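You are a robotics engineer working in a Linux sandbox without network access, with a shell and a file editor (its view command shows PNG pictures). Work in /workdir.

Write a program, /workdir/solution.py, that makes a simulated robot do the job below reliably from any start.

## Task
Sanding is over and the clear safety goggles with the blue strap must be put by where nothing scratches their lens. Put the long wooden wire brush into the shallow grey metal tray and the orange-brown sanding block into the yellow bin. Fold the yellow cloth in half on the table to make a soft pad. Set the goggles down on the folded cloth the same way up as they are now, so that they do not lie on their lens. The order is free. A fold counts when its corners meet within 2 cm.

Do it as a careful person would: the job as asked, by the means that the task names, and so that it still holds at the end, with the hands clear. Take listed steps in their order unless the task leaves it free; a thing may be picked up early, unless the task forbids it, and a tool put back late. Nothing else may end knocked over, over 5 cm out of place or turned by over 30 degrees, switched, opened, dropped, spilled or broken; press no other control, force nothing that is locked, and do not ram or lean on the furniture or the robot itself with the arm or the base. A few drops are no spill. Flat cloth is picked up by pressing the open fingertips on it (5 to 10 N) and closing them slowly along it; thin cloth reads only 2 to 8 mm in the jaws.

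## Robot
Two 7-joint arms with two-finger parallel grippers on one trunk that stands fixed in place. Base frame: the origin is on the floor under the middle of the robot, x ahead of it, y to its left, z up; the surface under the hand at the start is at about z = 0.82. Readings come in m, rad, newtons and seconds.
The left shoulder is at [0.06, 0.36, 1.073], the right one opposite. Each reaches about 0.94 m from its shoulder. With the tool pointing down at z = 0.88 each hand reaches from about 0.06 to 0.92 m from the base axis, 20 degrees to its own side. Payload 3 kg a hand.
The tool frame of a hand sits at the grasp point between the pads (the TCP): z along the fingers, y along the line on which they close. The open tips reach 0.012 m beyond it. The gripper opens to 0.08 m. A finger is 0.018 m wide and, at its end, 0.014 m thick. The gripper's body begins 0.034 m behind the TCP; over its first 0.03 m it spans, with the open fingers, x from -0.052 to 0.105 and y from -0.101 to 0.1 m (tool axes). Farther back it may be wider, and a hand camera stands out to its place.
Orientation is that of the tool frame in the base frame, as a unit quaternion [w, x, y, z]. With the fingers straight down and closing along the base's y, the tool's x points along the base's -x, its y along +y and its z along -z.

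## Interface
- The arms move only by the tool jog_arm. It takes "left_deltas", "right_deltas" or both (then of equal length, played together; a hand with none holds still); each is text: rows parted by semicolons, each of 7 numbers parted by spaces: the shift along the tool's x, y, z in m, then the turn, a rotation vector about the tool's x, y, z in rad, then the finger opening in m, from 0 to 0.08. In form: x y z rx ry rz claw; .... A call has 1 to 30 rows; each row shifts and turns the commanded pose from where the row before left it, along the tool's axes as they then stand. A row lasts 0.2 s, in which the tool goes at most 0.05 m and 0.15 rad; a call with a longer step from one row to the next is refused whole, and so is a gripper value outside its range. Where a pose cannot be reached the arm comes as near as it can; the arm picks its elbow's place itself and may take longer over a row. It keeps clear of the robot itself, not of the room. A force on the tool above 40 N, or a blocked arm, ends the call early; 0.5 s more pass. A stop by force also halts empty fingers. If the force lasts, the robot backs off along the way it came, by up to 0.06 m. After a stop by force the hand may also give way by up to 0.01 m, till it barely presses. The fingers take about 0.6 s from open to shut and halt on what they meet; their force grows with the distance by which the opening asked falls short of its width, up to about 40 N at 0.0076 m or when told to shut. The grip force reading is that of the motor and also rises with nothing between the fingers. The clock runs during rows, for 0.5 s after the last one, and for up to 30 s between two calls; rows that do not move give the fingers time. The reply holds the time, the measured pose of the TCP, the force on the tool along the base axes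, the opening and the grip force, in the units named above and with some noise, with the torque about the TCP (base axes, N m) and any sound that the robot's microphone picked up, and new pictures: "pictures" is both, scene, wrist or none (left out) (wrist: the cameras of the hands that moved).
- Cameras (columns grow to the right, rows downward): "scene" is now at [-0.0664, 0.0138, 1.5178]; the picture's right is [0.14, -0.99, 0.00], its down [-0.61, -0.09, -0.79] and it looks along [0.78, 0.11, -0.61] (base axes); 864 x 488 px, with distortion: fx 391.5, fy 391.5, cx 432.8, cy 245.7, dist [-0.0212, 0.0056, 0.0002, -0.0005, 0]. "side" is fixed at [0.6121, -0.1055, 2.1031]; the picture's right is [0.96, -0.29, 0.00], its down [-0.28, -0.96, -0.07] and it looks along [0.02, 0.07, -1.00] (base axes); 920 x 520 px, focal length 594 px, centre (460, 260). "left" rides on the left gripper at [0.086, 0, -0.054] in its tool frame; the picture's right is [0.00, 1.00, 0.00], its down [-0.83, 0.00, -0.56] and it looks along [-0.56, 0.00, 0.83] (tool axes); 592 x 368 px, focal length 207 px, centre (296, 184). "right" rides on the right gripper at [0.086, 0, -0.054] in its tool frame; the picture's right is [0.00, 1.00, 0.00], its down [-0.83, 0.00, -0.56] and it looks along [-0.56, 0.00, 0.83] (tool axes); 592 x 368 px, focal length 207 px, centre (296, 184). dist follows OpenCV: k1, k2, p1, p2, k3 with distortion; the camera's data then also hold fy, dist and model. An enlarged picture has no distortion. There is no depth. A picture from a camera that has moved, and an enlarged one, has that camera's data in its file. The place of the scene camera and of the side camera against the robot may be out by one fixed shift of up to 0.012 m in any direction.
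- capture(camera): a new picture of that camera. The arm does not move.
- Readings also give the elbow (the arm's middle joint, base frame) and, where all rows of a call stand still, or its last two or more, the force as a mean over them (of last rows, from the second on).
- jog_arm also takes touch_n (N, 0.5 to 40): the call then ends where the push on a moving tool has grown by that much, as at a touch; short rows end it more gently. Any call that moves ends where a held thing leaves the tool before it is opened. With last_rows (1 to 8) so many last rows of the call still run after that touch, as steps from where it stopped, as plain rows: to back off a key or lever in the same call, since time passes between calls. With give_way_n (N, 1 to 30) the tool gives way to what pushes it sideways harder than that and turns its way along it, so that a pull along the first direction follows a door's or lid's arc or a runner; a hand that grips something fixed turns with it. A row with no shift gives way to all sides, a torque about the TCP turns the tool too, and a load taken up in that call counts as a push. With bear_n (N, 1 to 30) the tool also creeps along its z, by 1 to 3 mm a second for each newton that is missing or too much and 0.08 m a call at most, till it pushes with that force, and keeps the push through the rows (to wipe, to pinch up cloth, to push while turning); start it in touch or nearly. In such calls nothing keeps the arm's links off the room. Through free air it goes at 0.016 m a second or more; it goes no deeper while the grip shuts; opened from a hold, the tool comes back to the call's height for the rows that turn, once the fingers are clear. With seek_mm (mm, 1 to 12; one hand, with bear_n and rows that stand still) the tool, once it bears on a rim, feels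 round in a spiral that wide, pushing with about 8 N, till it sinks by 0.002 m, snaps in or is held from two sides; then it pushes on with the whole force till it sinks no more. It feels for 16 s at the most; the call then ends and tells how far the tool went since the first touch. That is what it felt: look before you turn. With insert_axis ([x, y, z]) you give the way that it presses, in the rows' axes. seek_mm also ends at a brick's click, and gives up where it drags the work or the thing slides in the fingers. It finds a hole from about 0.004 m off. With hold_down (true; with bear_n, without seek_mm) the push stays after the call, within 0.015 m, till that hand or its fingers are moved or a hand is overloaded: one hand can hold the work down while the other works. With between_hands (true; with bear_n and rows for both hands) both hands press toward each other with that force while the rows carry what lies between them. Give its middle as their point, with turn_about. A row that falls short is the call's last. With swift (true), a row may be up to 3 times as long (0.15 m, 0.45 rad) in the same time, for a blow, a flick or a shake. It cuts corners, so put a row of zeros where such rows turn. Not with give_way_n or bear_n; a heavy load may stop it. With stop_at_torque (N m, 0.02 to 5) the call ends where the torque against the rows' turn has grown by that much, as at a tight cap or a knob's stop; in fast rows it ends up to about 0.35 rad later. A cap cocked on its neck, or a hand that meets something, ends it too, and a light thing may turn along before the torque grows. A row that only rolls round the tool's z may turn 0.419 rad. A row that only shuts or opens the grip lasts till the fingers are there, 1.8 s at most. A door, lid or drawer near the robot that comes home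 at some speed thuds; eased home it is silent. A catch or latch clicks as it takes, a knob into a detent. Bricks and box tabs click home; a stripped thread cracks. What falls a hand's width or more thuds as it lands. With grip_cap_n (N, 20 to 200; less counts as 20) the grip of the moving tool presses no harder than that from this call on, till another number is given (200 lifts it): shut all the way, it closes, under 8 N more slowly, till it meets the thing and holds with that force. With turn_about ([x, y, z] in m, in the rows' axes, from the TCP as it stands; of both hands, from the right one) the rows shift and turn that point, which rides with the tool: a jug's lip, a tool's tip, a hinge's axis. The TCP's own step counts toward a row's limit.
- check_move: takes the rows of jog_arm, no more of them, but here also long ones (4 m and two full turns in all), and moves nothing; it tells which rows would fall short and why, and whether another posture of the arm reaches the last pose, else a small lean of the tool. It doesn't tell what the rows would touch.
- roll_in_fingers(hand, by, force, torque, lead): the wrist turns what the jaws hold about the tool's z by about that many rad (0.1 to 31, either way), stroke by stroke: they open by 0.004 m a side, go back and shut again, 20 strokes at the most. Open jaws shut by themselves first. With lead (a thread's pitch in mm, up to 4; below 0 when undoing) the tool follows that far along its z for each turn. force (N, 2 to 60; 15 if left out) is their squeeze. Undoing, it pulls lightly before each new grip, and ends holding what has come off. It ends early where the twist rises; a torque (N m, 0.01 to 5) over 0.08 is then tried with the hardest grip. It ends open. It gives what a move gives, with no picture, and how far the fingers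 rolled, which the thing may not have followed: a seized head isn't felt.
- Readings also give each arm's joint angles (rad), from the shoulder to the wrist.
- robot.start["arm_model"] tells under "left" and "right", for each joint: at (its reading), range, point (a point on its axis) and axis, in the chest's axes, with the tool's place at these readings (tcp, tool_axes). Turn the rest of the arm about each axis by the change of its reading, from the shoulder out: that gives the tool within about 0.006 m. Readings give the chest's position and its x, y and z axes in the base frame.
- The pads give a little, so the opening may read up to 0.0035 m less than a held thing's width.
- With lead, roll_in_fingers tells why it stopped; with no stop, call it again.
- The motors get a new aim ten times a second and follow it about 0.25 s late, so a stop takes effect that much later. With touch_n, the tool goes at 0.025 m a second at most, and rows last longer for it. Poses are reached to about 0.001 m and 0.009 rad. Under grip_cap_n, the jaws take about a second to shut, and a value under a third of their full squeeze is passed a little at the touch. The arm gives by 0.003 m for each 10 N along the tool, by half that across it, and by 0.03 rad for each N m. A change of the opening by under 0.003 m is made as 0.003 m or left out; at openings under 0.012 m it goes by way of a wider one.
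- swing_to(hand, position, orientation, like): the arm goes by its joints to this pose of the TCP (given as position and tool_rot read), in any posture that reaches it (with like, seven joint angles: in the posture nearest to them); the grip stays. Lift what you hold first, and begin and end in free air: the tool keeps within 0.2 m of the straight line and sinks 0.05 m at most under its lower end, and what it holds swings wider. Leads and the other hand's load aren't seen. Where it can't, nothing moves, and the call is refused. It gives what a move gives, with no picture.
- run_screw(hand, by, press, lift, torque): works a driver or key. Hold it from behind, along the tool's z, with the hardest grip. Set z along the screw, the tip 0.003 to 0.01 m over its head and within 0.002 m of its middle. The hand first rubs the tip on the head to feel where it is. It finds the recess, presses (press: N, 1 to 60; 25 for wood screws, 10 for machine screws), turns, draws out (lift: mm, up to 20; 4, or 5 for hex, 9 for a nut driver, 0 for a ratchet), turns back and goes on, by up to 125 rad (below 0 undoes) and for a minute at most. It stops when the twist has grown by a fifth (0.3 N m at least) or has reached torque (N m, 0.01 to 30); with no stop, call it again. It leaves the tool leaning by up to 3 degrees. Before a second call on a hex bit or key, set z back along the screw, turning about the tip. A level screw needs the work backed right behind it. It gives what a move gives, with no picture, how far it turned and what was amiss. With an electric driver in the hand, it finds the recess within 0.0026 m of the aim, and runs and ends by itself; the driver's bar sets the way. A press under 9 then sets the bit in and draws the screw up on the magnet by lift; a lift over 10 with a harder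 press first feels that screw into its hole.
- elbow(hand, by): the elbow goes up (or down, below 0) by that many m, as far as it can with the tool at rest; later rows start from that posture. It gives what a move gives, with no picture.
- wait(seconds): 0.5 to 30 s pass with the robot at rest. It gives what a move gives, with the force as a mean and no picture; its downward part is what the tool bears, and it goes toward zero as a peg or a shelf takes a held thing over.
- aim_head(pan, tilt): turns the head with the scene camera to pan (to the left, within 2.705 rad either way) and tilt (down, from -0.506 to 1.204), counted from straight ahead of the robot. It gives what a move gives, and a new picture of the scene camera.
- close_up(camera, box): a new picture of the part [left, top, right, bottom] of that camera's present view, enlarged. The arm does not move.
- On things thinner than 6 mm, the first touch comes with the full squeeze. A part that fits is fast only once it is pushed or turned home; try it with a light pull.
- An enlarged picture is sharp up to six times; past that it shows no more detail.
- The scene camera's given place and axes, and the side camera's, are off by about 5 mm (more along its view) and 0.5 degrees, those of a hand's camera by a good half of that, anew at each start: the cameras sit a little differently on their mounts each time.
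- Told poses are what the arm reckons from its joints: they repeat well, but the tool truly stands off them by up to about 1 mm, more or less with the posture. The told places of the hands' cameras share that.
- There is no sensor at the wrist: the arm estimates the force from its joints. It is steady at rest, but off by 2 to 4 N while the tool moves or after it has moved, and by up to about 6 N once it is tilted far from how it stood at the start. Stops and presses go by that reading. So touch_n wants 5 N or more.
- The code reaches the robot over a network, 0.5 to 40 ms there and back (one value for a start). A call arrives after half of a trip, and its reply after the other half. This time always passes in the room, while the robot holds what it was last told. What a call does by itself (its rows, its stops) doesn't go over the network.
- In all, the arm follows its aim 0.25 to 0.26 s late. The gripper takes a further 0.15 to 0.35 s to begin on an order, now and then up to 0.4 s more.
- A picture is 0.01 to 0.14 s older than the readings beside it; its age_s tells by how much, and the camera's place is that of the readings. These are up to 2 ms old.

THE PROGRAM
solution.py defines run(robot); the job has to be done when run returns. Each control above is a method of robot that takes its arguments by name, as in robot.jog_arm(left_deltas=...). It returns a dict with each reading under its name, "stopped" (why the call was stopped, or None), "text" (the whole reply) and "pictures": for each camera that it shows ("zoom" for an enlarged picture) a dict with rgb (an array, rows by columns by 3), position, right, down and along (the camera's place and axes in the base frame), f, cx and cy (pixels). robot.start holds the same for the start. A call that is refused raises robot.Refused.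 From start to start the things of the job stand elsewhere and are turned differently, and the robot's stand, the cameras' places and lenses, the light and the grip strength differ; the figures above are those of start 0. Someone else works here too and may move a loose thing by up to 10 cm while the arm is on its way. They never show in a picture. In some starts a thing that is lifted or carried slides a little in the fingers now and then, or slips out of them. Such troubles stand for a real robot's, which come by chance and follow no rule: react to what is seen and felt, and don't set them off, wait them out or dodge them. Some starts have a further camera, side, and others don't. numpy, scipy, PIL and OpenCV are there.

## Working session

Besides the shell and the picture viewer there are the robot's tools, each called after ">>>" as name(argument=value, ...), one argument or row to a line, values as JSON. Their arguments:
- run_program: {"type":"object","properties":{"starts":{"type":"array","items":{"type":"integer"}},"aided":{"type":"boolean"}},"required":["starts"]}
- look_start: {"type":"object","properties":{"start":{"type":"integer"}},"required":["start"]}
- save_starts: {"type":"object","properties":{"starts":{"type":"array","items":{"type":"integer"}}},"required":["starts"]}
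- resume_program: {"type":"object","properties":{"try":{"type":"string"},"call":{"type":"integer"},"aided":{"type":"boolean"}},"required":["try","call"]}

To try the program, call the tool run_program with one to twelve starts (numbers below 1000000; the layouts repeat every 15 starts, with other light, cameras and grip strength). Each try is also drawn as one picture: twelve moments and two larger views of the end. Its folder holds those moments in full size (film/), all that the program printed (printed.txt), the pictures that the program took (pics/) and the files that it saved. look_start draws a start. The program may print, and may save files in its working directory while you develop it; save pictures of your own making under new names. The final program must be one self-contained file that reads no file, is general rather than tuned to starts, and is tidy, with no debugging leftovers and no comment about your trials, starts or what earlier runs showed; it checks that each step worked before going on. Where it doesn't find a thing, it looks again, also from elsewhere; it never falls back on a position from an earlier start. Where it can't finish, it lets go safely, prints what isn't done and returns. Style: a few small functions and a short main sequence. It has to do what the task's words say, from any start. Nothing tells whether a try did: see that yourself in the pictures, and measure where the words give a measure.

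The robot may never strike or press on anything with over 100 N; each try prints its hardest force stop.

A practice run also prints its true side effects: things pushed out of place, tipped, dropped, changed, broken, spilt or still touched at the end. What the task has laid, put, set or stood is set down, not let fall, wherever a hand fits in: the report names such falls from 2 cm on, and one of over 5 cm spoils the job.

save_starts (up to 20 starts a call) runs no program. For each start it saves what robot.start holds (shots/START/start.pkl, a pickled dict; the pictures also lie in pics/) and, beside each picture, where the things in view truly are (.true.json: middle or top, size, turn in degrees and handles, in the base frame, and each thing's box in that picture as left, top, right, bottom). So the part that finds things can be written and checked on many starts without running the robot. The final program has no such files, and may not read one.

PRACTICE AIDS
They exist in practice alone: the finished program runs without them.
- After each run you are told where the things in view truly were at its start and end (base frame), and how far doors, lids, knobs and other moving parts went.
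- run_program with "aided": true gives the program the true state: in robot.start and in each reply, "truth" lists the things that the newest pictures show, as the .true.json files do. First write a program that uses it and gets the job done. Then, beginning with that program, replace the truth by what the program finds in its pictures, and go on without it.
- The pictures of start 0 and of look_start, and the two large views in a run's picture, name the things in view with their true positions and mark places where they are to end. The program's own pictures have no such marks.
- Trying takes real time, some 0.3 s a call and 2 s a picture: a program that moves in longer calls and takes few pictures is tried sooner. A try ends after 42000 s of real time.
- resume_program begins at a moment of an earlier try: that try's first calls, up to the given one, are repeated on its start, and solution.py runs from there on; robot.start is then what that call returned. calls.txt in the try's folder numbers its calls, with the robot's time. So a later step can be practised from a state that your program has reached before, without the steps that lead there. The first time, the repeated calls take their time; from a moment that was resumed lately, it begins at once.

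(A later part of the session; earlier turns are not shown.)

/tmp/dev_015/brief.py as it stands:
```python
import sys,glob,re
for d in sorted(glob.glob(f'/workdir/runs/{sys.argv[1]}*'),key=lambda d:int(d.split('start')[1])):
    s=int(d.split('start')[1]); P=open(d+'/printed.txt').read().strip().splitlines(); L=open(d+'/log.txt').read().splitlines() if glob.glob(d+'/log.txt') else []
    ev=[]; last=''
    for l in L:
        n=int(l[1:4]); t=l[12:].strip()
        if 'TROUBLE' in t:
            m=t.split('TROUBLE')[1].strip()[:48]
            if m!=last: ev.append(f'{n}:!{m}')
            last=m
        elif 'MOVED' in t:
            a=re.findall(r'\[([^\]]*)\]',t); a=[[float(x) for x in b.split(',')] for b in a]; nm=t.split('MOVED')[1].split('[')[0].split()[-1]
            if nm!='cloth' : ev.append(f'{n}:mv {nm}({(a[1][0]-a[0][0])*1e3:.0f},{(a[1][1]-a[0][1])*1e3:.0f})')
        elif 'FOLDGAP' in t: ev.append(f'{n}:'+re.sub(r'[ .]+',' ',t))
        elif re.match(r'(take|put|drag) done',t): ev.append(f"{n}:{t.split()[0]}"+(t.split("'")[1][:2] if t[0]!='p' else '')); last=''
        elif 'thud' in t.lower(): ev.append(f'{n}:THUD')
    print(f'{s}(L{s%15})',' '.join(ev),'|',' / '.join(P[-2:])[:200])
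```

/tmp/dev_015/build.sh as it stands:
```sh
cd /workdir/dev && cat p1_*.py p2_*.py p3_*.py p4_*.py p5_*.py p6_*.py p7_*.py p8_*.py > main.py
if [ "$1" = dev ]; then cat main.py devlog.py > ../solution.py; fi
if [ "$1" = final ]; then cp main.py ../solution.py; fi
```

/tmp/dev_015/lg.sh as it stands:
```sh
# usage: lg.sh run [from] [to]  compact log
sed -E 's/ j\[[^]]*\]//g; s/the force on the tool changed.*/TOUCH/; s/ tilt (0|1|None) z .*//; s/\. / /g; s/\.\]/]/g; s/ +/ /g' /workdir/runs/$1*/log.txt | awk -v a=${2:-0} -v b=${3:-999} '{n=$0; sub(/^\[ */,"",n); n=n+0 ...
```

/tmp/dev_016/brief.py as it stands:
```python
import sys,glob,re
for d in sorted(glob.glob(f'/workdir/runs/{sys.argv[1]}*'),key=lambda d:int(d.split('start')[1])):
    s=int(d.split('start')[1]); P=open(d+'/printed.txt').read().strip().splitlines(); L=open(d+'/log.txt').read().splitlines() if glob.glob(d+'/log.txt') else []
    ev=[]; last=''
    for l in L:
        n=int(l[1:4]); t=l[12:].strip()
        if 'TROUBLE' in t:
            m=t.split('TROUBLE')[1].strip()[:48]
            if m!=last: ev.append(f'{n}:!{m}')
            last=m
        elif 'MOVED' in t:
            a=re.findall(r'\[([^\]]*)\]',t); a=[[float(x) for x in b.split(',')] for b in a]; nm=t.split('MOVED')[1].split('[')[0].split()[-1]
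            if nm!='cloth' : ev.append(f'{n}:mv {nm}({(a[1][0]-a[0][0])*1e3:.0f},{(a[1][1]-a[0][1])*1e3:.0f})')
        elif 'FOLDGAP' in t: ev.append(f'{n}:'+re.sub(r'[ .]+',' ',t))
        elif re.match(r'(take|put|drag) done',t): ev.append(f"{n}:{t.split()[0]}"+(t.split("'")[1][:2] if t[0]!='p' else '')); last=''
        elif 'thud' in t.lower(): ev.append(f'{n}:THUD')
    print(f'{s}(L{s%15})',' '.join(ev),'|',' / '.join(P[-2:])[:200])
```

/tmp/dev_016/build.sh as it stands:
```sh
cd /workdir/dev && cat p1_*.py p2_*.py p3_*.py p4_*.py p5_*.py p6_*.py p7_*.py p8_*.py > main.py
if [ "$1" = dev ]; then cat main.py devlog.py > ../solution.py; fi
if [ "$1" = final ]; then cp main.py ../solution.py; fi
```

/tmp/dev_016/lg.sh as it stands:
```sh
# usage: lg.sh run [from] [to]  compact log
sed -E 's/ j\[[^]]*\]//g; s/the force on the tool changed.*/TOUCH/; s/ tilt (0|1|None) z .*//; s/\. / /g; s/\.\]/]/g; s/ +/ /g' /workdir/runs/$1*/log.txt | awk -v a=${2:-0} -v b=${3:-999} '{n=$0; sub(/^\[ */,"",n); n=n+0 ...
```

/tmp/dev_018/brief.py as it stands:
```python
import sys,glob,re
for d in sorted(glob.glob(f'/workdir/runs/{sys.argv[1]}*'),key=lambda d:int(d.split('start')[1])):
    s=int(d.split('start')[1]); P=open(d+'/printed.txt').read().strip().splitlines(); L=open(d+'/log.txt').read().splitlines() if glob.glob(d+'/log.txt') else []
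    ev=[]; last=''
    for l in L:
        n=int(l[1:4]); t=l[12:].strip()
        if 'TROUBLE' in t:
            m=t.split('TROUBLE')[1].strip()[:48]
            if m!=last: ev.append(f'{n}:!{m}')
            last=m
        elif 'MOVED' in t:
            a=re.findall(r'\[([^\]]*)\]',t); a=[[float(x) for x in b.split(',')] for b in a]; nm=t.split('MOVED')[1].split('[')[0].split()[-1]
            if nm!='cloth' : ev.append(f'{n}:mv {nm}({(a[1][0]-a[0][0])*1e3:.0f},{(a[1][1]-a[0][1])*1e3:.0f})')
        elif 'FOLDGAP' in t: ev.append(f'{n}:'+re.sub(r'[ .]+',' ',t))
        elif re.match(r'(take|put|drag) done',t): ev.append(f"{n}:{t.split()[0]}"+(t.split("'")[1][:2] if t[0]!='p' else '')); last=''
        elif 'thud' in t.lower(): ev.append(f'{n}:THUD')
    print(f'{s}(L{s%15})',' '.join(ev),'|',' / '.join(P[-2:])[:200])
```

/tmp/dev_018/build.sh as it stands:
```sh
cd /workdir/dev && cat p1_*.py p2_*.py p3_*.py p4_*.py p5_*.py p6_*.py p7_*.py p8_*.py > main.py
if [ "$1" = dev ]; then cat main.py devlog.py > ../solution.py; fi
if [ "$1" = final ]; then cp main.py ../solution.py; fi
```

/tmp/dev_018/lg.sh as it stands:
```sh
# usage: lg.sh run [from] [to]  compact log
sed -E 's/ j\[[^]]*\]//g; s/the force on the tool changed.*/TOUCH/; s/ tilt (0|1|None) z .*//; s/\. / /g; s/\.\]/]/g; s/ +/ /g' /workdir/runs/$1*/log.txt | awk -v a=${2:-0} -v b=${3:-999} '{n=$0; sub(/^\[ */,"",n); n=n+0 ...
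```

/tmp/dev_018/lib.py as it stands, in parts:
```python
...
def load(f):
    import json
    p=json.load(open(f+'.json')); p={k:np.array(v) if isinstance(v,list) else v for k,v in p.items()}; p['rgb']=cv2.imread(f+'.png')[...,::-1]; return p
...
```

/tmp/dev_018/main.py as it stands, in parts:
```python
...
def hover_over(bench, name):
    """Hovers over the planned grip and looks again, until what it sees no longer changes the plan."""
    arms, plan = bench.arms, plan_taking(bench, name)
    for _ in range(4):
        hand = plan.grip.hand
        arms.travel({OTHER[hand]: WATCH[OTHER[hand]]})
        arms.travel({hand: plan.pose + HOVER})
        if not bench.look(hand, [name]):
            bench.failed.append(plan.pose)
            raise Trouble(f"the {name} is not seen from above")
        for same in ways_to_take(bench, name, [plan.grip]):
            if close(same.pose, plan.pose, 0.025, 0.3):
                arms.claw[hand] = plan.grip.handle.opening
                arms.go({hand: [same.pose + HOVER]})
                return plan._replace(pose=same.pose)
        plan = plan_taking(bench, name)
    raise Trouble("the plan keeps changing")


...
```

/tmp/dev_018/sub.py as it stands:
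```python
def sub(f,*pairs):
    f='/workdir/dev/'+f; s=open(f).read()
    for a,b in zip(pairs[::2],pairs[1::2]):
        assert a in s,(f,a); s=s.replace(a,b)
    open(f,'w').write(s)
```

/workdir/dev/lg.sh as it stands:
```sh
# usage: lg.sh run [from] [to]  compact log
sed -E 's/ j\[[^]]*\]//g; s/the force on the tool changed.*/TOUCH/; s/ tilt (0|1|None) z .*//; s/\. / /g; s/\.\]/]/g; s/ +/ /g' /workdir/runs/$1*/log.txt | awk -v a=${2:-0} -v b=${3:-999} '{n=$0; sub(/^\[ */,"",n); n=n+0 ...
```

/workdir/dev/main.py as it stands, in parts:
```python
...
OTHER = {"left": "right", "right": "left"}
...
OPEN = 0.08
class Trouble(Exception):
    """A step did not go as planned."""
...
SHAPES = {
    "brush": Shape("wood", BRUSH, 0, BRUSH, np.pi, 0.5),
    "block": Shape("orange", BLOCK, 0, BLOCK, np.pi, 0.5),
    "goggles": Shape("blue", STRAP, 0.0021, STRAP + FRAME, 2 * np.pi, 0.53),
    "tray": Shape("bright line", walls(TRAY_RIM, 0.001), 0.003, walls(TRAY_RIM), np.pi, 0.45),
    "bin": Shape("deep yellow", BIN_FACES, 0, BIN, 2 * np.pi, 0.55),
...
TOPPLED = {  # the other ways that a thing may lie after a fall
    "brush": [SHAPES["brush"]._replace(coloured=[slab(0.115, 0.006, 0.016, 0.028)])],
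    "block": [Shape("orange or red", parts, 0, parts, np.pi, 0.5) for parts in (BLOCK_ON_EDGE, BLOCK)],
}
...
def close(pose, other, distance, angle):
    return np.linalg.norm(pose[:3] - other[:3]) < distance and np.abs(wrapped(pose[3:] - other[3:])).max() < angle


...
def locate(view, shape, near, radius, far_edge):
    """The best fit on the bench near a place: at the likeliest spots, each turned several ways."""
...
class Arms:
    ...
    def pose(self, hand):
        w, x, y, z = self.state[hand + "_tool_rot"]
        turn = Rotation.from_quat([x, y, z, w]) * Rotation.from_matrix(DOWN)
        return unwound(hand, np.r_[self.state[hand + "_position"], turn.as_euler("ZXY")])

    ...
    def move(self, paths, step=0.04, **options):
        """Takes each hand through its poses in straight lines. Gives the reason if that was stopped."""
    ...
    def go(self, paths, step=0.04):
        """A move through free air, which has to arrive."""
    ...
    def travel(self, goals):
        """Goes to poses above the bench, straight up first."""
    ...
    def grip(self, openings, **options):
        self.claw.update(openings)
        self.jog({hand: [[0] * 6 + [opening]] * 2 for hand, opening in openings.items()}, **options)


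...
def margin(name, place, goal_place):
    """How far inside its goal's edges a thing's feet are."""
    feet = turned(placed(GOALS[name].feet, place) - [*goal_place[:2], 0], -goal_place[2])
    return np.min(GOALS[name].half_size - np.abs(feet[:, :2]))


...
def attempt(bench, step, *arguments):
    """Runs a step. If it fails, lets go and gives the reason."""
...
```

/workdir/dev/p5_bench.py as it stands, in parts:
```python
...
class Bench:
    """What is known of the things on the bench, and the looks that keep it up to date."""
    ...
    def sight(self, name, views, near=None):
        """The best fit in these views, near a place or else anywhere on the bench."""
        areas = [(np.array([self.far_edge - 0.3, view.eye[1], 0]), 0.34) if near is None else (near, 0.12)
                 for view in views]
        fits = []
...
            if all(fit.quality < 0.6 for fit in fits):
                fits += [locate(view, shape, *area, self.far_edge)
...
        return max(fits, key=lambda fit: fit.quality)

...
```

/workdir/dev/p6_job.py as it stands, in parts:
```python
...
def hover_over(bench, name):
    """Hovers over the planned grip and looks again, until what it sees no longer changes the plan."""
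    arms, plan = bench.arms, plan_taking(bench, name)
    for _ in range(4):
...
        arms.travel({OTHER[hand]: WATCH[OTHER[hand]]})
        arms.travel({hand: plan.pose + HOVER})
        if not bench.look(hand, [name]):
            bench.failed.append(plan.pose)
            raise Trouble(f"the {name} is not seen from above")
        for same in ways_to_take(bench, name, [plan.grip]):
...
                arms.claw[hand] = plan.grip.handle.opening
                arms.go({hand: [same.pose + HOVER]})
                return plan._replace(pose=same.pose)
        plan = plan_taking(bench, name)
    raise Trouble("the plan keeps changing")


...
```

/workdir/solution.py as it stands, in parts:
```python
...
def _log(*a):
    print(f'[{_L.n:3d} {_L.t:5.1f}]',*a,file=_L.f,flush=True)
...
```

```bash
cd /workdir/dev && python3 - <<'EOF'
from sub import sub
sub('p5_bench.py',
'''        fits = []
        for shape in [SHAPES[name]] + TOPPLED.get(name, []):
            if all(fit.quality < 0.6 for fit in fits):
                fits += [locate(view, shape, *area, self.far_edge) for view, area in zip(views, areas)]
''','''        fits = []
        for shapes in ([SHAPES[name]], TOPPLED.get(name, [])):
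            if all(fit.quality < 0.6 for fit in fits):
                fits += [locate(view, shape, *area, self.far_edge)
                         for shape in shapes for view, area in zip(views, areas)]
''')
sub('p6_job.py',
'''        hand = plan.grip.hand
        arms.travel({OTHER''','''        hand, shape = plan.grip.hand, bench.shapes[name]
        arms.travel({OTHER''',
'''            if close(same.pose, plan.pose, 0.025, 0.3):''','''            if close(same.pose, plan.pose, 0.025, 0.3) and bench.shapes[name] is shape:''')
EOF
cat > drop_hook.py <<'EOF'


# ---- development: recovery test, the jaws open once on the way into the bin
_carry=carry; _dropped=[]
def carry(bench,hand,pose):
    if not _dropped and margin('block',pose[[0,1,3]],bench.places['bin'])>-0.07:
        a=bench.arms; start=a.pose(hand)
        _carry(bench,hand,pose); _dropped.append(1)
        u=int(abs(bench.robot.start['left_position'][0])*1e4)%4
        way=(start-pose)[:2]; way/=np.linalg.norm(way)
        if u: a.go({hand:[a.pose(hand)+np.r_[way*(0.1,0.17,0.22)[u-1],0.01*(u==3),0,0,0]]})
        if u==3: p=a.pose(hand); p[4]=0.55; a.move({hand:[p]})
        _log('DROP variant',u); a.grip({hand:OPEN}); raise Trouble('test drop %d'%u)
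    _carry(bench,hand,pose)
def _run(robot):
    bench=Bench(robot); attempt(bench,Bench.survey,["cloth","bin","tray","block","brush","goggles"])
    print('result',attempt(bench,put_away,'block'),bench.unsettled)
BUDGET=100
EOF
sh build.sh dev; cat drop_hook.py >> ../solution.py; python3 -c "import ast;ast.parse(open('../solution.py').read())"; awk 'length>120' main.py
python3 - <<'EOF'
import pickle
print({s:int(abs(pickle.load(open(f'/workdir/shots/{s}/start.pkl','rb'))['left_position'][0])*1e4)%4 for s in list(range(15))+list(range(100,125))})
EOF
```

```text
{0: 1, 1: 2, 2: 2, 3: 3, 4: 3, 5: 2, 6: 2, 7: 0, 8: 3, 9: 2, 10: 2, 11: 2, 12: 1, 13: 0, 14: 3, 100: 1, 101: 2, 102: 0, 103: 3, 104: 1, 105: 3, 106: 1, 107: 3, 108: 2, 109: 3, 110: 1, 111: 2, 112: 0, 113: 3, 114: 0, 115: 3, 116: 3, 117: 3, 118: 3, 119: 2, 120: 2, 121: 1, 122: 0, 123: 0, 124: 1}
```

>>> run_program(
  starts=[1,114,102,100,107,115,119,122],
  aided=true,
)

```text
start 1: the program ran to its end; ended at 186 s after 72 calls; force stops 0; side effects: sanding block was dropped, not set down; sanding block was let fall 11 cm into its place; picture: runs/020_start1/film.png
truly, at the start (base frame, m): wire brush middle [0.892, 0.23, 0.839], turned -37.0 degrees; silver plug tray top [0.665, -0.3, 0.824], turned 90.0 degrees; sanding block middle [0.83, 0.042, 0.837], turned 47.0 degrees; parts bin middle [0.888, -0.324, 0.87], turned 28.0 degrees; polishing cloth middle [0.599, 0.032, 0.821], its own corners [[0.732, -0.105, 0.821], [0.736, 0.156, 0.821], [0.473, 0.163, 0.821], [0.469, -0.098, 0.821]], 100% lying open; body repair table top top [0.71, -0.2, 0.82], turned 90.0 degrees; safety goggles middle [0.661, 0.373, 0.857], turned -26.0 degrees; plug tray middle [0.665, -0.3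, 0.837], turned 90.0 degrees
truly, at the end (base frame, m): wire brush middle [0.892, 0.23, 0.839], turned -37.0 degrees; silver plug tray top [0.665, -0.3, 0.824], turned 90.0 degrees; sanding block middle [0.864, -0.163, 0.854], turned 18.0 degrees; parts bin middle [0.888, -0.324, 0.87], turned 28.0 degrees; polishing cloth middle [0.599, 0.032, 0.821], its own corners [[0.732, -0.105, 0.821], [0.736, 0.156, 0.821], [0.473, 0.163, 0.821], [0.469, -0.098, 0.821]], 100% lying open; body repair table top top [0.71, -0.2, 0.82], turned 90.0 degrees; safety goggles middle [0.661, 0.373, 0.857], turned -26.0 degrees; plug tray middle [0.665, -0.3, 0.837], turned 90.0 degrees
block: test drop 2
block: no hand reaches the block
block: no hand reaches the block
block: no hand reaches the block
block: no hand reaches the block
block: no hand reaches the block
block: no hand reaches the block
block: no hand reaches the block
block: no hand reaches the block
block: no hand reaches the block
result no hand reaches the block {'block'}
calls 72 t 185.8 cpu 75

start 114: the program ran to its end; ended at 113 s after 41 calls; force stops 0; side effects: sanding block was dropped, not set down; sanding block was let fall 9 cm into its place; picture: runs/020_start114/film.png
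truly, at the start (base frame, m): wire brush middle [0.825, 0.185, 0.839], turned -8.0 degrees; silver plug tray top [0.571, -0.25, 0.824], turned 90.0 degrees; sanding block middle [0.789, 0.005, 0.837], turned 106.0 degrees; parts bin middle [0.796, -0.286, 0.87], turned -7.0 degrees; polishing cloth middle [0.499, 0.081, 0.821], its own corners [[0.632, -0.055, 0.821], [0.636, 0.205, 0.821], [0.373, 0.212, 0.821], [0.369, -0.048, 0.821]], 100% lying open; body repair table top top [0.61, -0.15, 0.82], turned 90.0 degrees; safety goggles middle [0.582, 0.337, 0.857], turned 168.0 degrees; plug tray middle [0.571, -0.25, 0.837], turned 90.0 degrees; felt pad middle [0.8, 0.48, 0.84], turned -180.0 degrees
truly, at the end (base frame, m): wire brush middle [0.825, 0.185, 0.839], turned -8.0 degrees; silver plug tray top [0.571, -0.25, 0.824], turned 90.0 degrees; sanding block middle [0.793, -0.291, 0.846], turned 174.0 degrees; parts bin middle [0.798, -0.28, 0.87], turned -7.0 degrees; polishing cloth middle [0.499, 0.081, 0.821], its own corners [[0.632, -0.055, 0.821], [0.636, 0.205, 0.821], [0.373, 0.212, 0.821], [0.369, -0.048, 0.821]], 100% lying open; body repair table top top [0.61, -0.15, 0.82], turned 90.0 degrees; safety goggles middle [0.582, 0.337, 0.857], turned 168.0 degrees; wheel weight middle [0.795, -0.316, 0.827], turned -9.0 degrees; wheel weight middle [0.748, -0.315, 0.827], turned -18.0 degrees; wheel weight middle [0.794, -0.361, 0.827], turned 5.0 degrees; wheel weight middle [0.742, -0.361, 0.827], turned 4.0 degrees; plug tray middle [0.571, -0.25, 0.837], turned 90.0 degrees; car sponge middle [0.65, -0.65, 0.84]
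block: test drop 0
result None set()
calls 41 t 113.2 cpu 37

start 102: the program ran to its end; ended at 80 s after 35 calls; force stops 0; side effects: sanding block was dropped, not set down; sanding block was let fall 11 cm into its place; picture: runs/020_start102/film.png
truly, at the start (base frame, m): wire brush middle [0.869, 0.199, 0.839], turned 98.0 degrees; silver plug tray top [0.5, -0.2, 0.824], turned 90.0 degrees; sanding block middle [0.774, 0.001, 0.837], turned -120.0 degrees; parts bin middle [0.731, -0.334, 0.87], turned -113.0 degrees; polishing cloth middle [0.499, 0.132, 0.821], its own corners [[0.632, -0.005, 0.821], [0.636, 0.256, 0.821], [0.373, 0.263, 0.821], [0.369, 0.002, 0.821]], 100% lying open; body repair table top top [0.61, -0.1, 0.82], turned 90.0 degrees; safety goggles middle [0.518, 0.402, 0.857], turned 141.0 degrees; plug tray middle [0.5, -0.2, 0.837], turned 90.0 degrees; wheel weight middle [0.67, -0.257, 0.827], turned -103.0 degrees; wheel weight middle [0.713, -0.276, 0.827], turned -125.0 degrees; wheel weight middle [0.655, -0.307, 0.827], turned -101.0 degrees; wheel weight middle [0.696, -0.319, 0.827], turned -112.0 degrees
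truly, at the end (base frame, m): wire brush middle [0.869, 0.199, 0.839], turned 98.0 degrees; silver plug tray top [0.5, -0.2, 0.824], turned 90.0 degrees; sanding block middle [0.72, -0.327, 0.846], turned -118.0 degrees; parts bin middle [0.731, -0.334, 0.87], turned -113.0 degrees; polishing cloth middle [0.499, 0.132, 0.821], its own corners [[0.632, -0.005, 0.821], [0.636, 0.256, 0.821], [0.373, 0.263, 0.821], [0.369, 0.002, 0.821]], 100% lying open; body repair table top top [0.61, -0.1, 0.82], turned 90.0 degrees; safety goggles middle [0.518, 0.402, 0.857], turned 141.0 degrees; plug tray middle [0.5, -0.2, 0.837], turned 90.0 degrees; wheel weight middle [0.655, -0.307, 0.827], turned -101.0 degrees; wheel weight middle [0.67, -0.257, 0.827], turned -103.0 degrees
block: test drop 0
block: no hand reaches the block
block: no hand reaches the block
block: no hand reaches the block
block: no hand reaches the block
block: no hand reaches the block
block: no hand reaches the block
block: no hand reaches the block
block: no hand reaches the block
block: no hand reaches the block
result None {'block'}
calls 35 t 46.9 cpu 53

start 100: the program ran to its end; ended at 166 s after 77 calls; force stops 0; side effects: none; picture: runs/020_start100/film.png
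truly, at the start (base frame, m): wire brush middle [0.708, 0.034, 0.839], turned 92.0 degrees; silver plug tray top [0.45, -0.234, 0.824], turned 90.0 degrees; sanding block middle [0.656, -0.23, 0.837], turned 134.0 degrees; parts bin middle [0.826, -0.421, 0.87], turned -3.0 degrees; polishing cloth middle [0.499, 0.132, 0.821], its own corners [[0.632, -0.005, 0.821], [0.636, 0.256, 0.821], [0.373, 0.263, 0.821], [0.369, 0.002, 0.821]], 100% lying open; body repair table top top [0.61, -0.1, 0.82], turned 90.0 degrees; safety goggles middle [0.52, 0.484, 0.857], turned -177.0 degrees; plug tray middle [0.45, -0.234, 0.837], turned 90.0 degrees
truly, at the end (base frame, m): wire brush middle [0.708, 0.034, 0.839], turned 92.0 degrees; silver plug tray top [0.45, -0.234, 0.824], turned 90.0 degrees; sanding block middle [0.827, -0.453, 0.848], turned 177.0 degrees; parts bin middle [0.826, -0.421, 0.87], turned -3.0 degrees; polishing cloth middle [0.499, 0.132, 0.821], its own corners [[0.632, -0.005, 0.821], [0.636, 0.256, 0.821], [0.373, 0.263, 0.821], [0.369, 0.002, 0.821]], 100% lying open; body repair table top top [0.61, -0.1, 0.82], turned 90.0 degrees; safety goggles middle [0.52, 0.484, 0.857], turned -177.0 degrees; wheel weight middle [0.779, -0.459, 0.827], turned -14.0 degrees; wheel weight middle [0.825, -0.459, 0.827], turned -2.0 degrees; wheel weight middle [0.776, -0.505, 0.827], turned 8.0 degrees; wheel weight middle [0.828, -0.502, 0.827], turned 9.0 degrees; car sponge middle [0.65, -0.6, 0.84]; car sponge middle [0.5, -0.6, 0.84]; plug tray middle [0.45, -0.234, 0.837], turned 90.0 degrees
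block: the jaws missed the block
block: it slipped out of the jaws
block: test drop 1
result None set()
calls 77 t 166.2 cpu 35

start 107: the program ran to its end; ended at 168 s after 64 calls; force stops 0; side effects: none; picture: runs/020_start107/film.png
truly, at the start (base frame, m): wire brush middle [0.834, 0.076, 0.839], turned -35.0 degrees; silver plug tray top [0.527, -0.4, 0.824], turned 90.0 degrees; sanding block middle [0.744, -0.091, 0.837], turned 70.0 degrees; parts bin middle [0.756, -0.341, 0.87], turned -137.0 degrees; polishing cloth middle [0.499, -0.068, 0.821], its own corners [[0.632, -0.205, 0.821], [0.636, 0.056, 0.821], [0.373, 0.063, 0.821], [0.369, -0.198, 0.821]], 100% lying open; body repair table top top [0.61, -0.3, 0.82], turned 90.0 degrees; safety goggles middle [0.538, 0.246, 0.857], turned -113.0 degrees; plug tray middle [0.527, -0.4, 0.837], turned 90.0 degrees; wheel weight middle [0.697, -0.286, 0.827], turned -125.0 degrees; wheel weight middle [0.73, -0.313, 0.827], turned -136.0 degrees; wheel weight middle [0.731, -0.246, 0.827], turned -126.0 degrees; wheel weight middle [0.762, -0.28, 0.827], turned -148.0 degrees; felt pad middle [0.8, 0.33, 0.84], turned -180.0 degrees
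truly, at the end (base frame, m): wire brush middle [0.834, 0.076, 0.839], turned -35.0 degrees; silver plug tray top [0.527, -0.4, 0.824], turned 90.0 degrees; sanding block middle [0.746, -0.328, 0.862], turned 41.0 degrees; parts bin middle [0.757, -0.344, 0.87], turned -137.0 degrees; polishing cloth middle [0.499, -0.068, 0.821], its own corners [[0.632, -0.205, 0.821], [0.636, 0.056, 0.821], [0.373, 0.063, 0.821], [0.369, -0.198, 0.821]], 100% lying open; body repair table top top [0.61, -0.3, 0.82], turned 90.0 degrees; safety goggles middle [0.538, 0.246, 0.857], turned -113.0 degrees; wheel weight middle [0.731, -0.314, 0.827], turned -136.0 degrees; wheel weight middle [0.698, -0.287, 0.827], turned -125.0 degrees; wheel weight middle [0.763, -0.281, 0.827], turned -149.0 degrees; wheel weight middle [0.732, -0.247, 0.827], turned -126.0 degrees; plug tray middle [0.527, -0.4, 0.837], turned 90.0 degrees
block: test drop 3
block: the hand met something on its way down to the block
block: the fingertips did not land on the block
result None set()
calls 64 t 167.9 cpu 37

start 115: the program ran to its end; ended at 173 s after 74 calls; force stops 0; side effects: none; picture: runs/020_start115/film.png
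truly, at the start (base frame, m): wire brush middle [0.708, 0.034, 0.839], turned 92.0 degrees; silver plug tray top [0.45, -0.234, 0.824], turned 90.0 degrees; sanding block middle [0.656, -0.23, 0.837], turned 134.0 degrees; parts bin middle [0.826, -0.421, 0.87], turned -3.0 degrees; polishing cloth middle [0.499, 0.132, 0.821], its own corners [[0.632, -0.005, 0.821], [0.636, 0.256, 0.821], [0.373, 0.263, 0.821], [0.369, 0.002, 0.821]], 100% lying open; body repair table top top [0.61, -0.1, 0.82], turned 90.0 degrees; safety goggles middle [0.52, 0.484, 0.857], turned -177.0 degrees; plug tray middle [0.45, -0.234, 0.837], turned 90.0 degrees
truly, at the end (base frame, m): wire brush middle [0.708, 0.034, 0.839], turned 92.0 degrees; silver plug tray top [0.45, -0.234, 0.824], turned 90.0 degrees; sanding block middle [0.825, -0.426, 0.845], turned 174.0 degrees; parts bin middle [0.826, -0.421, 0.87], turned -3.0 degrees; polishing cloth middle [0.499, 0.132, 0.821], its own corners [[0.632, -0.005, 0.821], [0.636, 0.256, 0.821], [0.373, 0.263, 0.821], [0.369, 0.002, 0.821]], 100% lying open; body repair table top top [0.61, -0.1, 0.82], turned 90.0 degrees; safety goggles middle [0.52, 0.484, 0.857], turned -177.0 degrees; wheel weight middle [0.778, -0.459, 0.827], turned -14.0 degrees; wheel weight middle [0.825, -0.459, 0.827], turned -2.0 degrees; wheel weight middle [0.776, -0.505, 0.827], turned 8.0 degrees; wheel weight middle [0.828, -0.501, 0.827], turned 9.0 degrees; car sponge middle [0.65, -0.6, 0.84]; car sponge middle [0.5, -0.6, 0.84]; plug tray middle [0.45, -0.234, 0.837], turned 90.0 degrees
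block: it slipped out of the jaws
block: it slipped out of the jaws
block: test drop 3
block: it slipped out of the jaws
result None set()
calls 74 t 173.2 cpu 39

start 119: the program ran to its end; ended at 168 s after 71 calls; force stops 0; side effects: none; picture: runs/020_start119/film.png
truly, at the start (base frame, m): wire brush middle [0.892, 0.08, 0.839], turned -159.0 degrees; silver plug tray top [0.559, -0.35, 0.824], turned 90.0 degrees; sanding block middle [0.741, -0.166, 0.837], turned -83.0 degrees; parts bin middle [0.829, -0.418, 0.87], turned 156.0 degrees; polishing cloth middle [0.549, -0.018, 0.821], its own corners [[0.682, -0.155, 0.821], [0.686, 0.106, 0.821], [0.423, 0.113, 0.821], [0.419, -0.148, 0.821]], 100% lying open; body repair table top top [0.66, -0.25, 0.82], turned 90.0 degrees; safety goggles middle [0.521, 0.272, 0.857], turned -148.0 degrees; plug tray middle [0.559, -0.35, 0.837], turned 90.0 degrees
truly, at the end (base frame, m): wire brush middle [0.892, 0.08, 0.839], turned -159.0 degrees; silver plug tray top [0.559, -0.35, 0.824], turned 90.0 degrees; sanding block middle [0.826, -0.407, 0.858], turned 162.0 degrees; parts bin middle [0.824, -0.414, 0.87], turned 157.0 degrees; polishing cloth middle [0.549, -0.018, 0.821], its own corners [[0.682, -0.155, 0.821], [0.686, 0.106, 0.821], [0.423, 0.113, 0.821], [0.419, -0.148, 0.821]], 100% lying open; body repair table top top [0.66, -0.25, 0.82], turned 90.0 degrees; safety goggles middle [0.521, 0.272, 0.857], turned -148.0 degrees; wheel weight middle [0.821, -0.368, 0.827], turned 163.0 degrees; wheel weight middle [0.788, -0.359, 0.827], turned 155.0 degrees; wheel weight middle [0.841, -0.328, 0.827], turned 152.0 degrees; wheel weight middle [0.807,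 -0.319, 0.827], turned 168.0 degrees; plug tray middle [0.559, -0.35, 0.837], turned 90.0 degrees; car sponge middle [0.7, -0.75, 0.84]
block: test drop 2
block: something is in the way under the block
result None set()
calls 71 t 167.9 cpu 35

start 122: the program ran to its end; ended at 89 s after 35 calls; force stops 0; side effects: sanding block was dropped, not set down; sanding block was let fall 10 cm into its place; picture: runs/020_start122/film.png
truly, at the start (base frame, m): wire brush middle [0.834, 0.076, 0.839], turned -35.0 degrees; silver plug tray top [0.527, -0.4, 0.824], turned 90.0 degrees; sanding block middle [0.744, -0.091, 0.837], turned 70.0 degrees; parts bin middle [0.756, -0.341, 0.87], turned -137.0 degrees; polishing cloth middle [0.499, -0.068, 0.821], its own corners [[0.632, -0.205, 0.821], [0.636, 0.056, 0.821], [0.373, 0.063, 0.821], [0.369, -0.198, 0.821]], 100% lying open; body repair table top top [0.61, -0.3, 0.82], turned 90.0 degrees; safety goggles middle [0.538, 0.246, 0.857], turned -113.0 degrees; wheel weight middle [0.697, -0.286, 0.827], turned -125.0 degrees; wheel weight middle [0.731, -0.246, 0.827], turned -126.0 degrees; wheel weight middle [0.73, -0.313, 0.827], turned -136.0 degrees; wheel weight middle [0.762, -0.28, 0.827], turned -148.0 degrees; plug tray middle [0.527, -0.4, 0.837], turned 90.0 degrees; felt pad middle [0.8, 0.33, 0.84], turned -180.0 degrees
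truly, at the end (base frame, m): wire brush middle [0.834, 0.076, 0.839], turned -35.0 degrees; silver plug tray top [0.527, -0.4, 0.824], turned 90.0 degrees; sanding block middle [0.783, -0.391, 0.858], turned 42.0 degrees; parts bin middle [0.756, -0.341, 0.87], turned -137.0 degrees; polishing cloth middle [0.499, -0.068, 0.821], its own corners [[0.632, -0.205, 0.821], [0.636, 0.056, 0.821], [0.373, 0.063, 0.821], [0.369, -0.198, 0.821]], 100% lying open; body repair table top top [0.61, -0.3, 0.82], turned 90.0 degrees; safety goggles middle [0.538, 0.246, 0.857], turned -113.0 degrees; plug tray middle [0.527, -0.4, 0.837], turned 90.0 degrees
block: test drop 0
block: no hand reaches the block
block: no hand reaches the block
block: no hand reaches the block
block: no hand reaches the block
block: no hand reaches the block
block: no hand reaches the block
block: no hand reaches the block
block: no hand reaches the block
block: no hand reaches the block
result None {'block'}
calls 35 t 47.2 cpu 63
```

```bash
cd /workdir; sh dev/build.sh dev; python3 dev/brief.py 020 | cut -c1-330; for s in 1 102 122; do echo == $s; grep -i "fit block\|fit bin\|plan_taking" runs/020_start$s/log.txt | sed -E 's/\. / /g; s/\.\]/]/g; s/ +/ /g' | awk 'NR>8' | cut -c1-110 | head -14; done
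```

```text
1(L1) 10:takebl 13:THUD 13:!test drop 2 21:!no hand reaches the block | result no hand reaches the block {'block'} / calls 72 t 185.8 cpu 75
100(L10) 8:mv block(80,2) 10:!the jaws missed the block 22:takebl 23:THUD 23:!it slipped out of the jaws 35:takebl 38:!test drop 1 54:!something is in the way under the block 68:takebl 76:put | result None set() / calls 77 t 166.2 cpu 35
102(L12) 10:takebl 12:THUD 12:!test drop 0 17:!no hand reaches the block | result None {'block'} / calls 35 t 46.9 cpu 53
107(L2) 10:takebl 14:THUD 14:!test drop 3 28:mv block(-30,-51) 30:!the hand met something on its way down to the bl 41:!the fingertips did not land on the block 42:mv block(-15,-20) 55:takebl 63:put | result None set() / calls 64 t 167.9 cpu 37
114(L9) 10:takebl 12:THUD 12:!test drop 0 32:takebl 40:put | result None set() / calls 41 t 113.2 cpu 37
115(L10) 10:takebl 11:!it slipped out of the jaws 23:takebl 24:!it slipped out of the jaws 36:takebl 40:!test drop 3 52:takebl 53:!it slipped out of the jaws 65:takebl 73:put | result None set() / calls 74 t 173.2 cpu 39
119(L14) 10:takebl 13:THUD 13:!test drop 2 23:mv block(-40,31) 25:takebl 29:mv bin(-23,10) 32:mv bin(22,-10) 43:!something is in the way under the block 50:put 62:takebl 70:put | result None set() / calls 71 t 167.9 cpu 35
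122(L2) 10:takebl 12:THUD 12:!test drop 0 17:!no hand reaches the block | result None {'block'} / calls 35 t 47.2 cpu 63
== 1
[ 18 50.5] fit BLOCK0 0.79 [ 876 -162] 29 err [12 1] 11 tilt 92 z [0.819, 0.888]
[ 18 50.5] fit BLOCK1 0.77 [ 879 -174] 23 err [ 15 -11] 5 tilt 92 z [0.819, 0.888]
[ 18 50.5] fit BLOCK1 0.73 [ 908 -153] 16 err [44 10] -2 tilt 92 z [0.819, 0.888]
[ 18 50.5] fit bin 0.83 [ 876 -317] 31 err [-12 7] 3 tilt 0 z [0.82, 0.92]
[ 18 50.5] fit bin 0.98 [ 892 -325] 27 err [ 4 -1] -1 tilt 0 z [0.82, 0.92]
[ 18 50.5] plan_taking cost 5.6 right s-24 830 -165 875 ypr 21 -12 -15 r0.662 0.1s
[ 21 60.9] fit bin 0.96 [ 890 -326] 25 err [ 2 -2] -3 tilt 0 z [0.82, 0.92]
[ 21 60.9] fit block 0.50 [ 901 -161] 0 err [37 2] -18 tilt 92 z [0.819, 0.888]
[ 21 60.9] fit BLOCK0 0.89 [ 862 -165] 21 err [-1 -2] 3 tilt 92 z [0.819, 0.888]
[ 21 60.9] fit BLOCK1 0.69 [ 895 -155] 27 err [31 8] 9 tilt 92 z [0.819, 0.888]
[ 21 60.9] plan_taking TROUBLE no hand reaches the block
[ 24 66.3] fit block 0.49 [ 926 -165] 13 err [62 -2] -5 tilt 92 z [0.819, 0.888]
[ 24 66.3] fit BLOCK0 0.94 [ 852 -156] 21 err [-11 7] 3 tilt 92 z [0.819, 0.888]
[ 24 66.3] fit BLOCK0 0.86 [ 874 -164] 25 err [10 -1] 7 tilt 92 z [0.819, 0.888]
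== 102
[ 17 46.9] fit bin 0.89 [ 725 -326] -116 err [-6 8] -3 tilt 0 z [0.82, 0.92]
[ 17 46.9] fit bin 0.77 [ 741 -335] -112 err [10 -1] 1 tilt 0 z [0.82, 0.92]
[ 17 46.9] plan_taking TROUBLE no hand reaches the block
[ 19 46.9] fit block 0.58 [ 714 -353] 35 err [ -6 -26] -27 tilt 8 z [0.824, 0.868]
[ 19 46.9] fit block 0.75 [ 737 -331] 59 err [17 -4] -3 tilt 8 z [0.824, 0.868]
[ 19 46.9] fit bin 0.89 [ 724 -326] -116 err [-7 8] -3 tilt 0 z [0.82, 0.92]
[ 19 46.9] fit bin 0.77 [ 738 -335] -111 err [ 7 -1] 2 tilt 0 z [0.82, 0.92]
[ 19 46.9] plan_taking TROUBLE no hand reaches the block
[ 21 46.9] fit block 0.57 [ 725 -349] 36 err [ 5 -22] -26 tilt 8 z [0.824, 0.868]
[ 21 46.9] fit block 0.78 [ 737 -330] 59 err [17 -3] -3 tilt 8 z [0.824, 0.868]
[ 21 46.9] fit bin 0.89 [ 724 -326] -116 err [-7 8] -3 tilt 0 z [0.82, 0.92]
[ 21 46.9] fit bin 0.77 [ 738 -335] -111 err [ 7 -1] 2 tilt 0 z [0.82, 0.92]
[ 21 46.9] plan_taking TROUBLE no hand reaches the block
[ 23 46.9] fit block 0.53 [ 725 -349] 36 err [ 5 -22] -26 tilt 8 z [0.824, 0.868]
== 122
[ 17 47.2] fit BLOCK0 0.94 [ 784 -397] 42 err [ 1 -6] -0 tilt 92 z [0.823, 0.892]
[ 17 47.2] fit BLOCK0 0.72 [ 793 -385] 38 err [10 6] -4 tilt 92 z [0.823, 0.892]
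[ 17 47.2] fit BLOCK1 0.90 [ 810 -436] 41 err [ 27 -45] -1 tilt 92 z [0.823, 0.892]
[ 17 47.2] fit BLOCK1 0.81 [ 822 -388] 40 err [39 3] -2 tilt 92 z [0.823, 0.892]
[ 17 47.2] fit bin 0.73 [ 753 -344] -139 err [-3 -3] -2 tilt 0 z [0.82, 0.92]
[ 17 47.2] fit bin 0.85 [ 751 -342] -136 err [-5 -1] 1 tilt 0 z [0.82, 0.92]
[ 17 47.2] plan_taking TROUBLE no hand reaches the block
[ 19 47.2] fit BLOCK0 0.94 [ 784 -397] 41 err [ 1 -6] -1 tilt 92 z [0.823, 0.892]
[ 19 47.2] fit BLOCK0 0.72 [ 786 -391] 39 err [ 3 -0] -3 tilt 92 z [0.823, 0.892]
[ 19 47.2] fit BLOCK1 0.88 [ 809 -434] 45 err [ 26 -43] 3 tilt 92 z [0.823, 0.892]
[ 19 47.2] fit BLOCK1 0.81 [ 822 -389] 38 err [39 2] -4 tilt 92 z [0.823, 0.892]
[ 19 47.2] fit bin 0.74 [ 753 -343] -139 err [-3 -2] -2 tilt 0 z [0.82, 0.92]
[ 19 47.2] fit bin 0.85 [ 751 -342] -136 err [-5 -1] 1 tilt 0 z [0.82, 0.92]
[ 19 47.2] plan_taking TROUBLE no hand reaches the block
```

```bash
cd /workdir && sh dev/lg.sh 020_start119 21 52 | grep -v "fit \(cloth\|goggles\|tray\|brush\|BRUSH\)\| view \(left\|right\)$\|let_go" | cut -c1-125; echo; sh dev/lg.sh 020_start100 45 56 | grep -v "fit \(cloth\|goggles\|tray\|brush\|BRUSH\)\| view \(left\|right\)$\|let_go" | cut -c1-125
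```

```text
[ 21 65.1] fit bin 0.63 [ 823 -414] 156 err [-6 4] -0
[ 21 65.1] fit block 0.52 [ 729 -258] -3 err [-22 7] 17 tilt 92 z [0.819, 0.888]
[ 21 65.1] fit BLOCK0 0.95 [ 750 -262] -21 err [-1 3] -1 tilt 92 z [0.819, 0.888]
[ 21 65.1] fit BLOCK1 0.64 [ 732 -257] -28 err [-19 8] -8 tilt 92 z [0.819, 0.888]
[ 22 67.3] rx2 761 -267 1005 ypr 159 10 0 w80.1 F[-1, -2, 2] 
[ 23 72.6] ** MOVED sanding block [0.751, -0.265, 0.854] -> [0.711, -0.234, 0.854] -21.0 92
[ 23 72.6] rx24 763 -266 895 ypr 159 10 -0 w80.1 F[-1, 0, 2] {'touch_n': 8} 
[ 24 75.5] rx12 762 -266 875 ypr 159 10 -0 w80.1 F[-1, 0, 3] {'touch_n': 5} 
[ 25 77.0] rx2 762 -266 875 ypr 159 10 -0 w34.7 F[-2, -1, 4] {'grip_cap_n': 200} 
[ 25 77.0] take done ['block']
[ 25 77.0] plan_putting cost 0.4 right s12 846 -407 879 ypr 156 10 0 r0.667 0.0s
[ 26 80.2] rx13 848 -406 998 ypr 156 10 0 w34.7 F[0, 0, 2] 
[ 27 80.2] view right HELD block at [-60 -6 22] yaw -8 tilt 91
[ 27 80.2] fit bin 0.65 [ 827 -415] 155 err [-2 3] -1
[ 27 80.2] plan_putting cost 0.4 right s12 843 -409 879 ypr 155 10 0 r0.664 0.0s
[ 28 82.7] rx7 843 -409 998 ypr 155 10 -0 w34.7 F[0, -1, 2] 
[ 29 86.8] ** MOVED parts bin [0.829, -0.418, 0.87] -> [0.806, -0.408, 0.895] 156.0 22
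[ 29 86.8] rx22 844 -408 922 ypr 155 9 -0 w34.7 F[0, -1, 3] {'touch_n': 8} stopped in row 18 (right hand): TOUCH
[ 30 88.0] rx24 844 -409 922 ypr 155 9 -0 w34.7 F[-1, -1, 4] {'touch_n': 5} stopped in row 3 (right hand): TOUCH
[ 31 89.5] rx24 844 -408 922 ypr 155 9 -0 w34.7 F[0, -2, 4] {'touch_n': 8} stopped in row 5 (right hand): TOUCH
[ 31 89.5] plan_putting cost 0.4 right s12 848 -398 879 ypr 155 10 0 r0.669 0.0s
[ 32 91.1] ** MOVED parts bin [0.806, -0.408, 0.895] -> [0.828, -0.418, 0.87] 156.0 0
[ 32 91.1] rx5 847 -398 998 ypr 155 11 0 w34.7 F[1, 0, 2] 
[ 33 91.1] view right HELD block at [-65 -5 -1] yaw -8 tilt 88
[ 33 91.1] fit bin 0.70 [ 825 -414] 154 err [-3 4] -2
[ 33 91.1] plan_putting cost 0.4 right s12 846 -397 879 ypr 154 10 0 r0.667 0.0s
[ 34 93.5] rx7 846 -396 997 ypr 154 10 0 w34.7 F[0, 0, 2] 
[ 35 96.8] rx22 846 -397 946 ypr 154 10 -0 w34.7 F[0, -1, 0] {'touch_n': 8} stopped in row 13 (right hand): TOUCH
[ 36 97.8] rx30 847 -397 946 ypr 154 10 0 w34.7 F[0, -1, 2] {'touch_n': 5} stopped in row 3 (right hand): TOUCH
[ 37 99.3] rx30 846 -397 945 ypr 154 9 -0 w34.7 F[0, 0, 2] {'touch_n': 8} stopped in row 5 (right hand): TOUCH
[ 37 99.3] plan_putting cost 0.4 right s12 851 -386 879 ypr 154 10 0 r0.672 0.0s
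[ 38 101.1] rx6 851 -386 998 ypr 154 11 0 w34.7 F[0, 0, 1] 
[ 39 101.1] view right HELD block at [-66 -5 -2] yaw -7 tilt 88
[ 39 101.1] fit bin 0.72 [ 822 -412] 155 err [-3 3] -1
[ 39 101.1] plan_putting cost 0.4 right s12 848 -384 879 ypr 155 10 0 r0.669 0.0s
[ 40 103.5] rx7 848 -384 998 ypr 155 10 0 w34.7 F[0, -1, 1] 
[ 41 106.7] rx22 848 -384 947 ypr 155 10 0 w34.7 F[0, -1, 2] {'touch_n': 8} stopped in row 13 (right hand): TOUCH
[ 42 107.9] rx30 848 -384 947 ypr 155 10 -0 w34.7 F[0, -1, 2] {'touch_n': 5} stopped in row 4 (right hand): TOUCH
[ 43 109.3] rx30 848 -384 946 ypr 155 10 -0 w34.7 F[1, -1, 2] {'touch_n': 8} stopped in row 4 (right hand): TOUCH
[ 43 109.3] put TROUBLE something is in the way under the block
[ 44 110.2] rx2 848 -384 946 ypr 155 10 -0 w34.7 F[0, -1, 2] 
[ 44 110.2] plan_putting cost 0.4 right s12 724 -242 875 ypr 60 10 0 r0.611 0.0s
[ 45 114.0] rx16 724 -242 916 ypr 60 10 0 w34.7 F[0, 0, 0] 
[ 45 114.0] plan_putting cost 0.4 right s12 724 -242 875 ypr 60 10 0 r0.611 0.0s
[ 46 115.3] rx4 724 -242 906 ypr 60 10 -0 w34.7 F[0, -1, 1] 
[ 47 116.7] rx4 723 -242 893 ypr 60 10 -0 w34.7 F[0, -1, 1] {'touch_n': 8} 
[ 48 119.6] rx12 725 -242 873 ypr 60 10 -0 w34.7 F[0, -1, 2] {'touch_n': 5} 
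[ 49 121.1] rx2 725 -242 873 ypr 60 10 0 w79.4 F[0, -1, 2] 
[ 50 123.0] rx7 723 -242 1005 ypr 60 10 -0 w79.4 F[0, -2, 2] 
[ 50 123.0] put done ['right']
[ 51 125.7] lx11 440 240 1220 ypr 0 -10 0 w80.1 F[1, 2, 1] | rx11 460 -270 1220 ypr -0 -10 0 w79.4 F[0, 0, 2] 

[ 45 109.0] rx4 704 -229 864 ypr 0 0 0 w65.2 F[1, -3, 3] 
[ 45 109.0] plan_putting cost 0.1 right s-36 706 -229 842 ypr 0 0 0 r0.572 0.0s
[ 46 110.2] rx3 707 -228 864 ypr 0 0 0 w65.2 F[-1, -2, 3] 
[ 47 111.2] rx2 706 -228 864 ypr -0 -0 0 w65.2 F[0, -2, 1] {'touch_n': 8} stopped in row 2 (right hand): TOUCH
[ 48 112.4] rx13 707 -228 864 ypr -0 -0 0 w65.2 F[-2, 0, 1] {'touch_n': 5} stopped in row 3 (right hand): TOUCH
[ 49 113.6] rx13 707 -228 864 ypr -0 -0 0 w65.2 F[-1, 0, 1] {'touch_n': 8} stopped in row 4 (right hand): TOUCH
[ 49 113.6] plan_putting cost 0.2 right s-36 686 -249 842 ypr 0 0 0 r0.548 0.0s
[ 50 115.0] rx4 686 -249 864 ypr -0 0 0 w65.2 F[0, 3, 2] 
[ 50 115.0] plan_putting cost 0.2 right s-36 686 -249 842 ypr 0 0 0 r0.548 0.0s
[ 51 116.2] rx3 686 -249 864 ypr 0 0 -0 w65.2 F[0, 2, 4] 
[ 52 117.4] rx2 686 -249 863 ypr 0 0 0 w65.2 F[0, 2, 1] {'touch_n': 8} stopped in row 2 (right hand): TOUCH
[ 53 118.5] rx13 686 -249 863 ypr 0 0 0 w65.2 F[0, 2, 0] {'touch_n': 5} stopped in row 3 (right hand): TOUCH
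[ 54 119.7] rx13 686 -249 863 ypr 0 0 0 w65.2 F[0, 2, 0] {'touch_n': 8} stopped in row 4 (right hand): TOUCH
[ 54 119.7] put TROUBLE something is in the way under the block
[ 55 120.6] rx2 686 -249 863 ypr 0 0 0 w65.2 F[1, 2, 0] 
[ 56 121.6] rx7 686 -249 863 ypr 0 0 0 w65.2 F[0, 1, 0] {'touch_n': 6} stopped in row 2 (right hand): TOUCH
```

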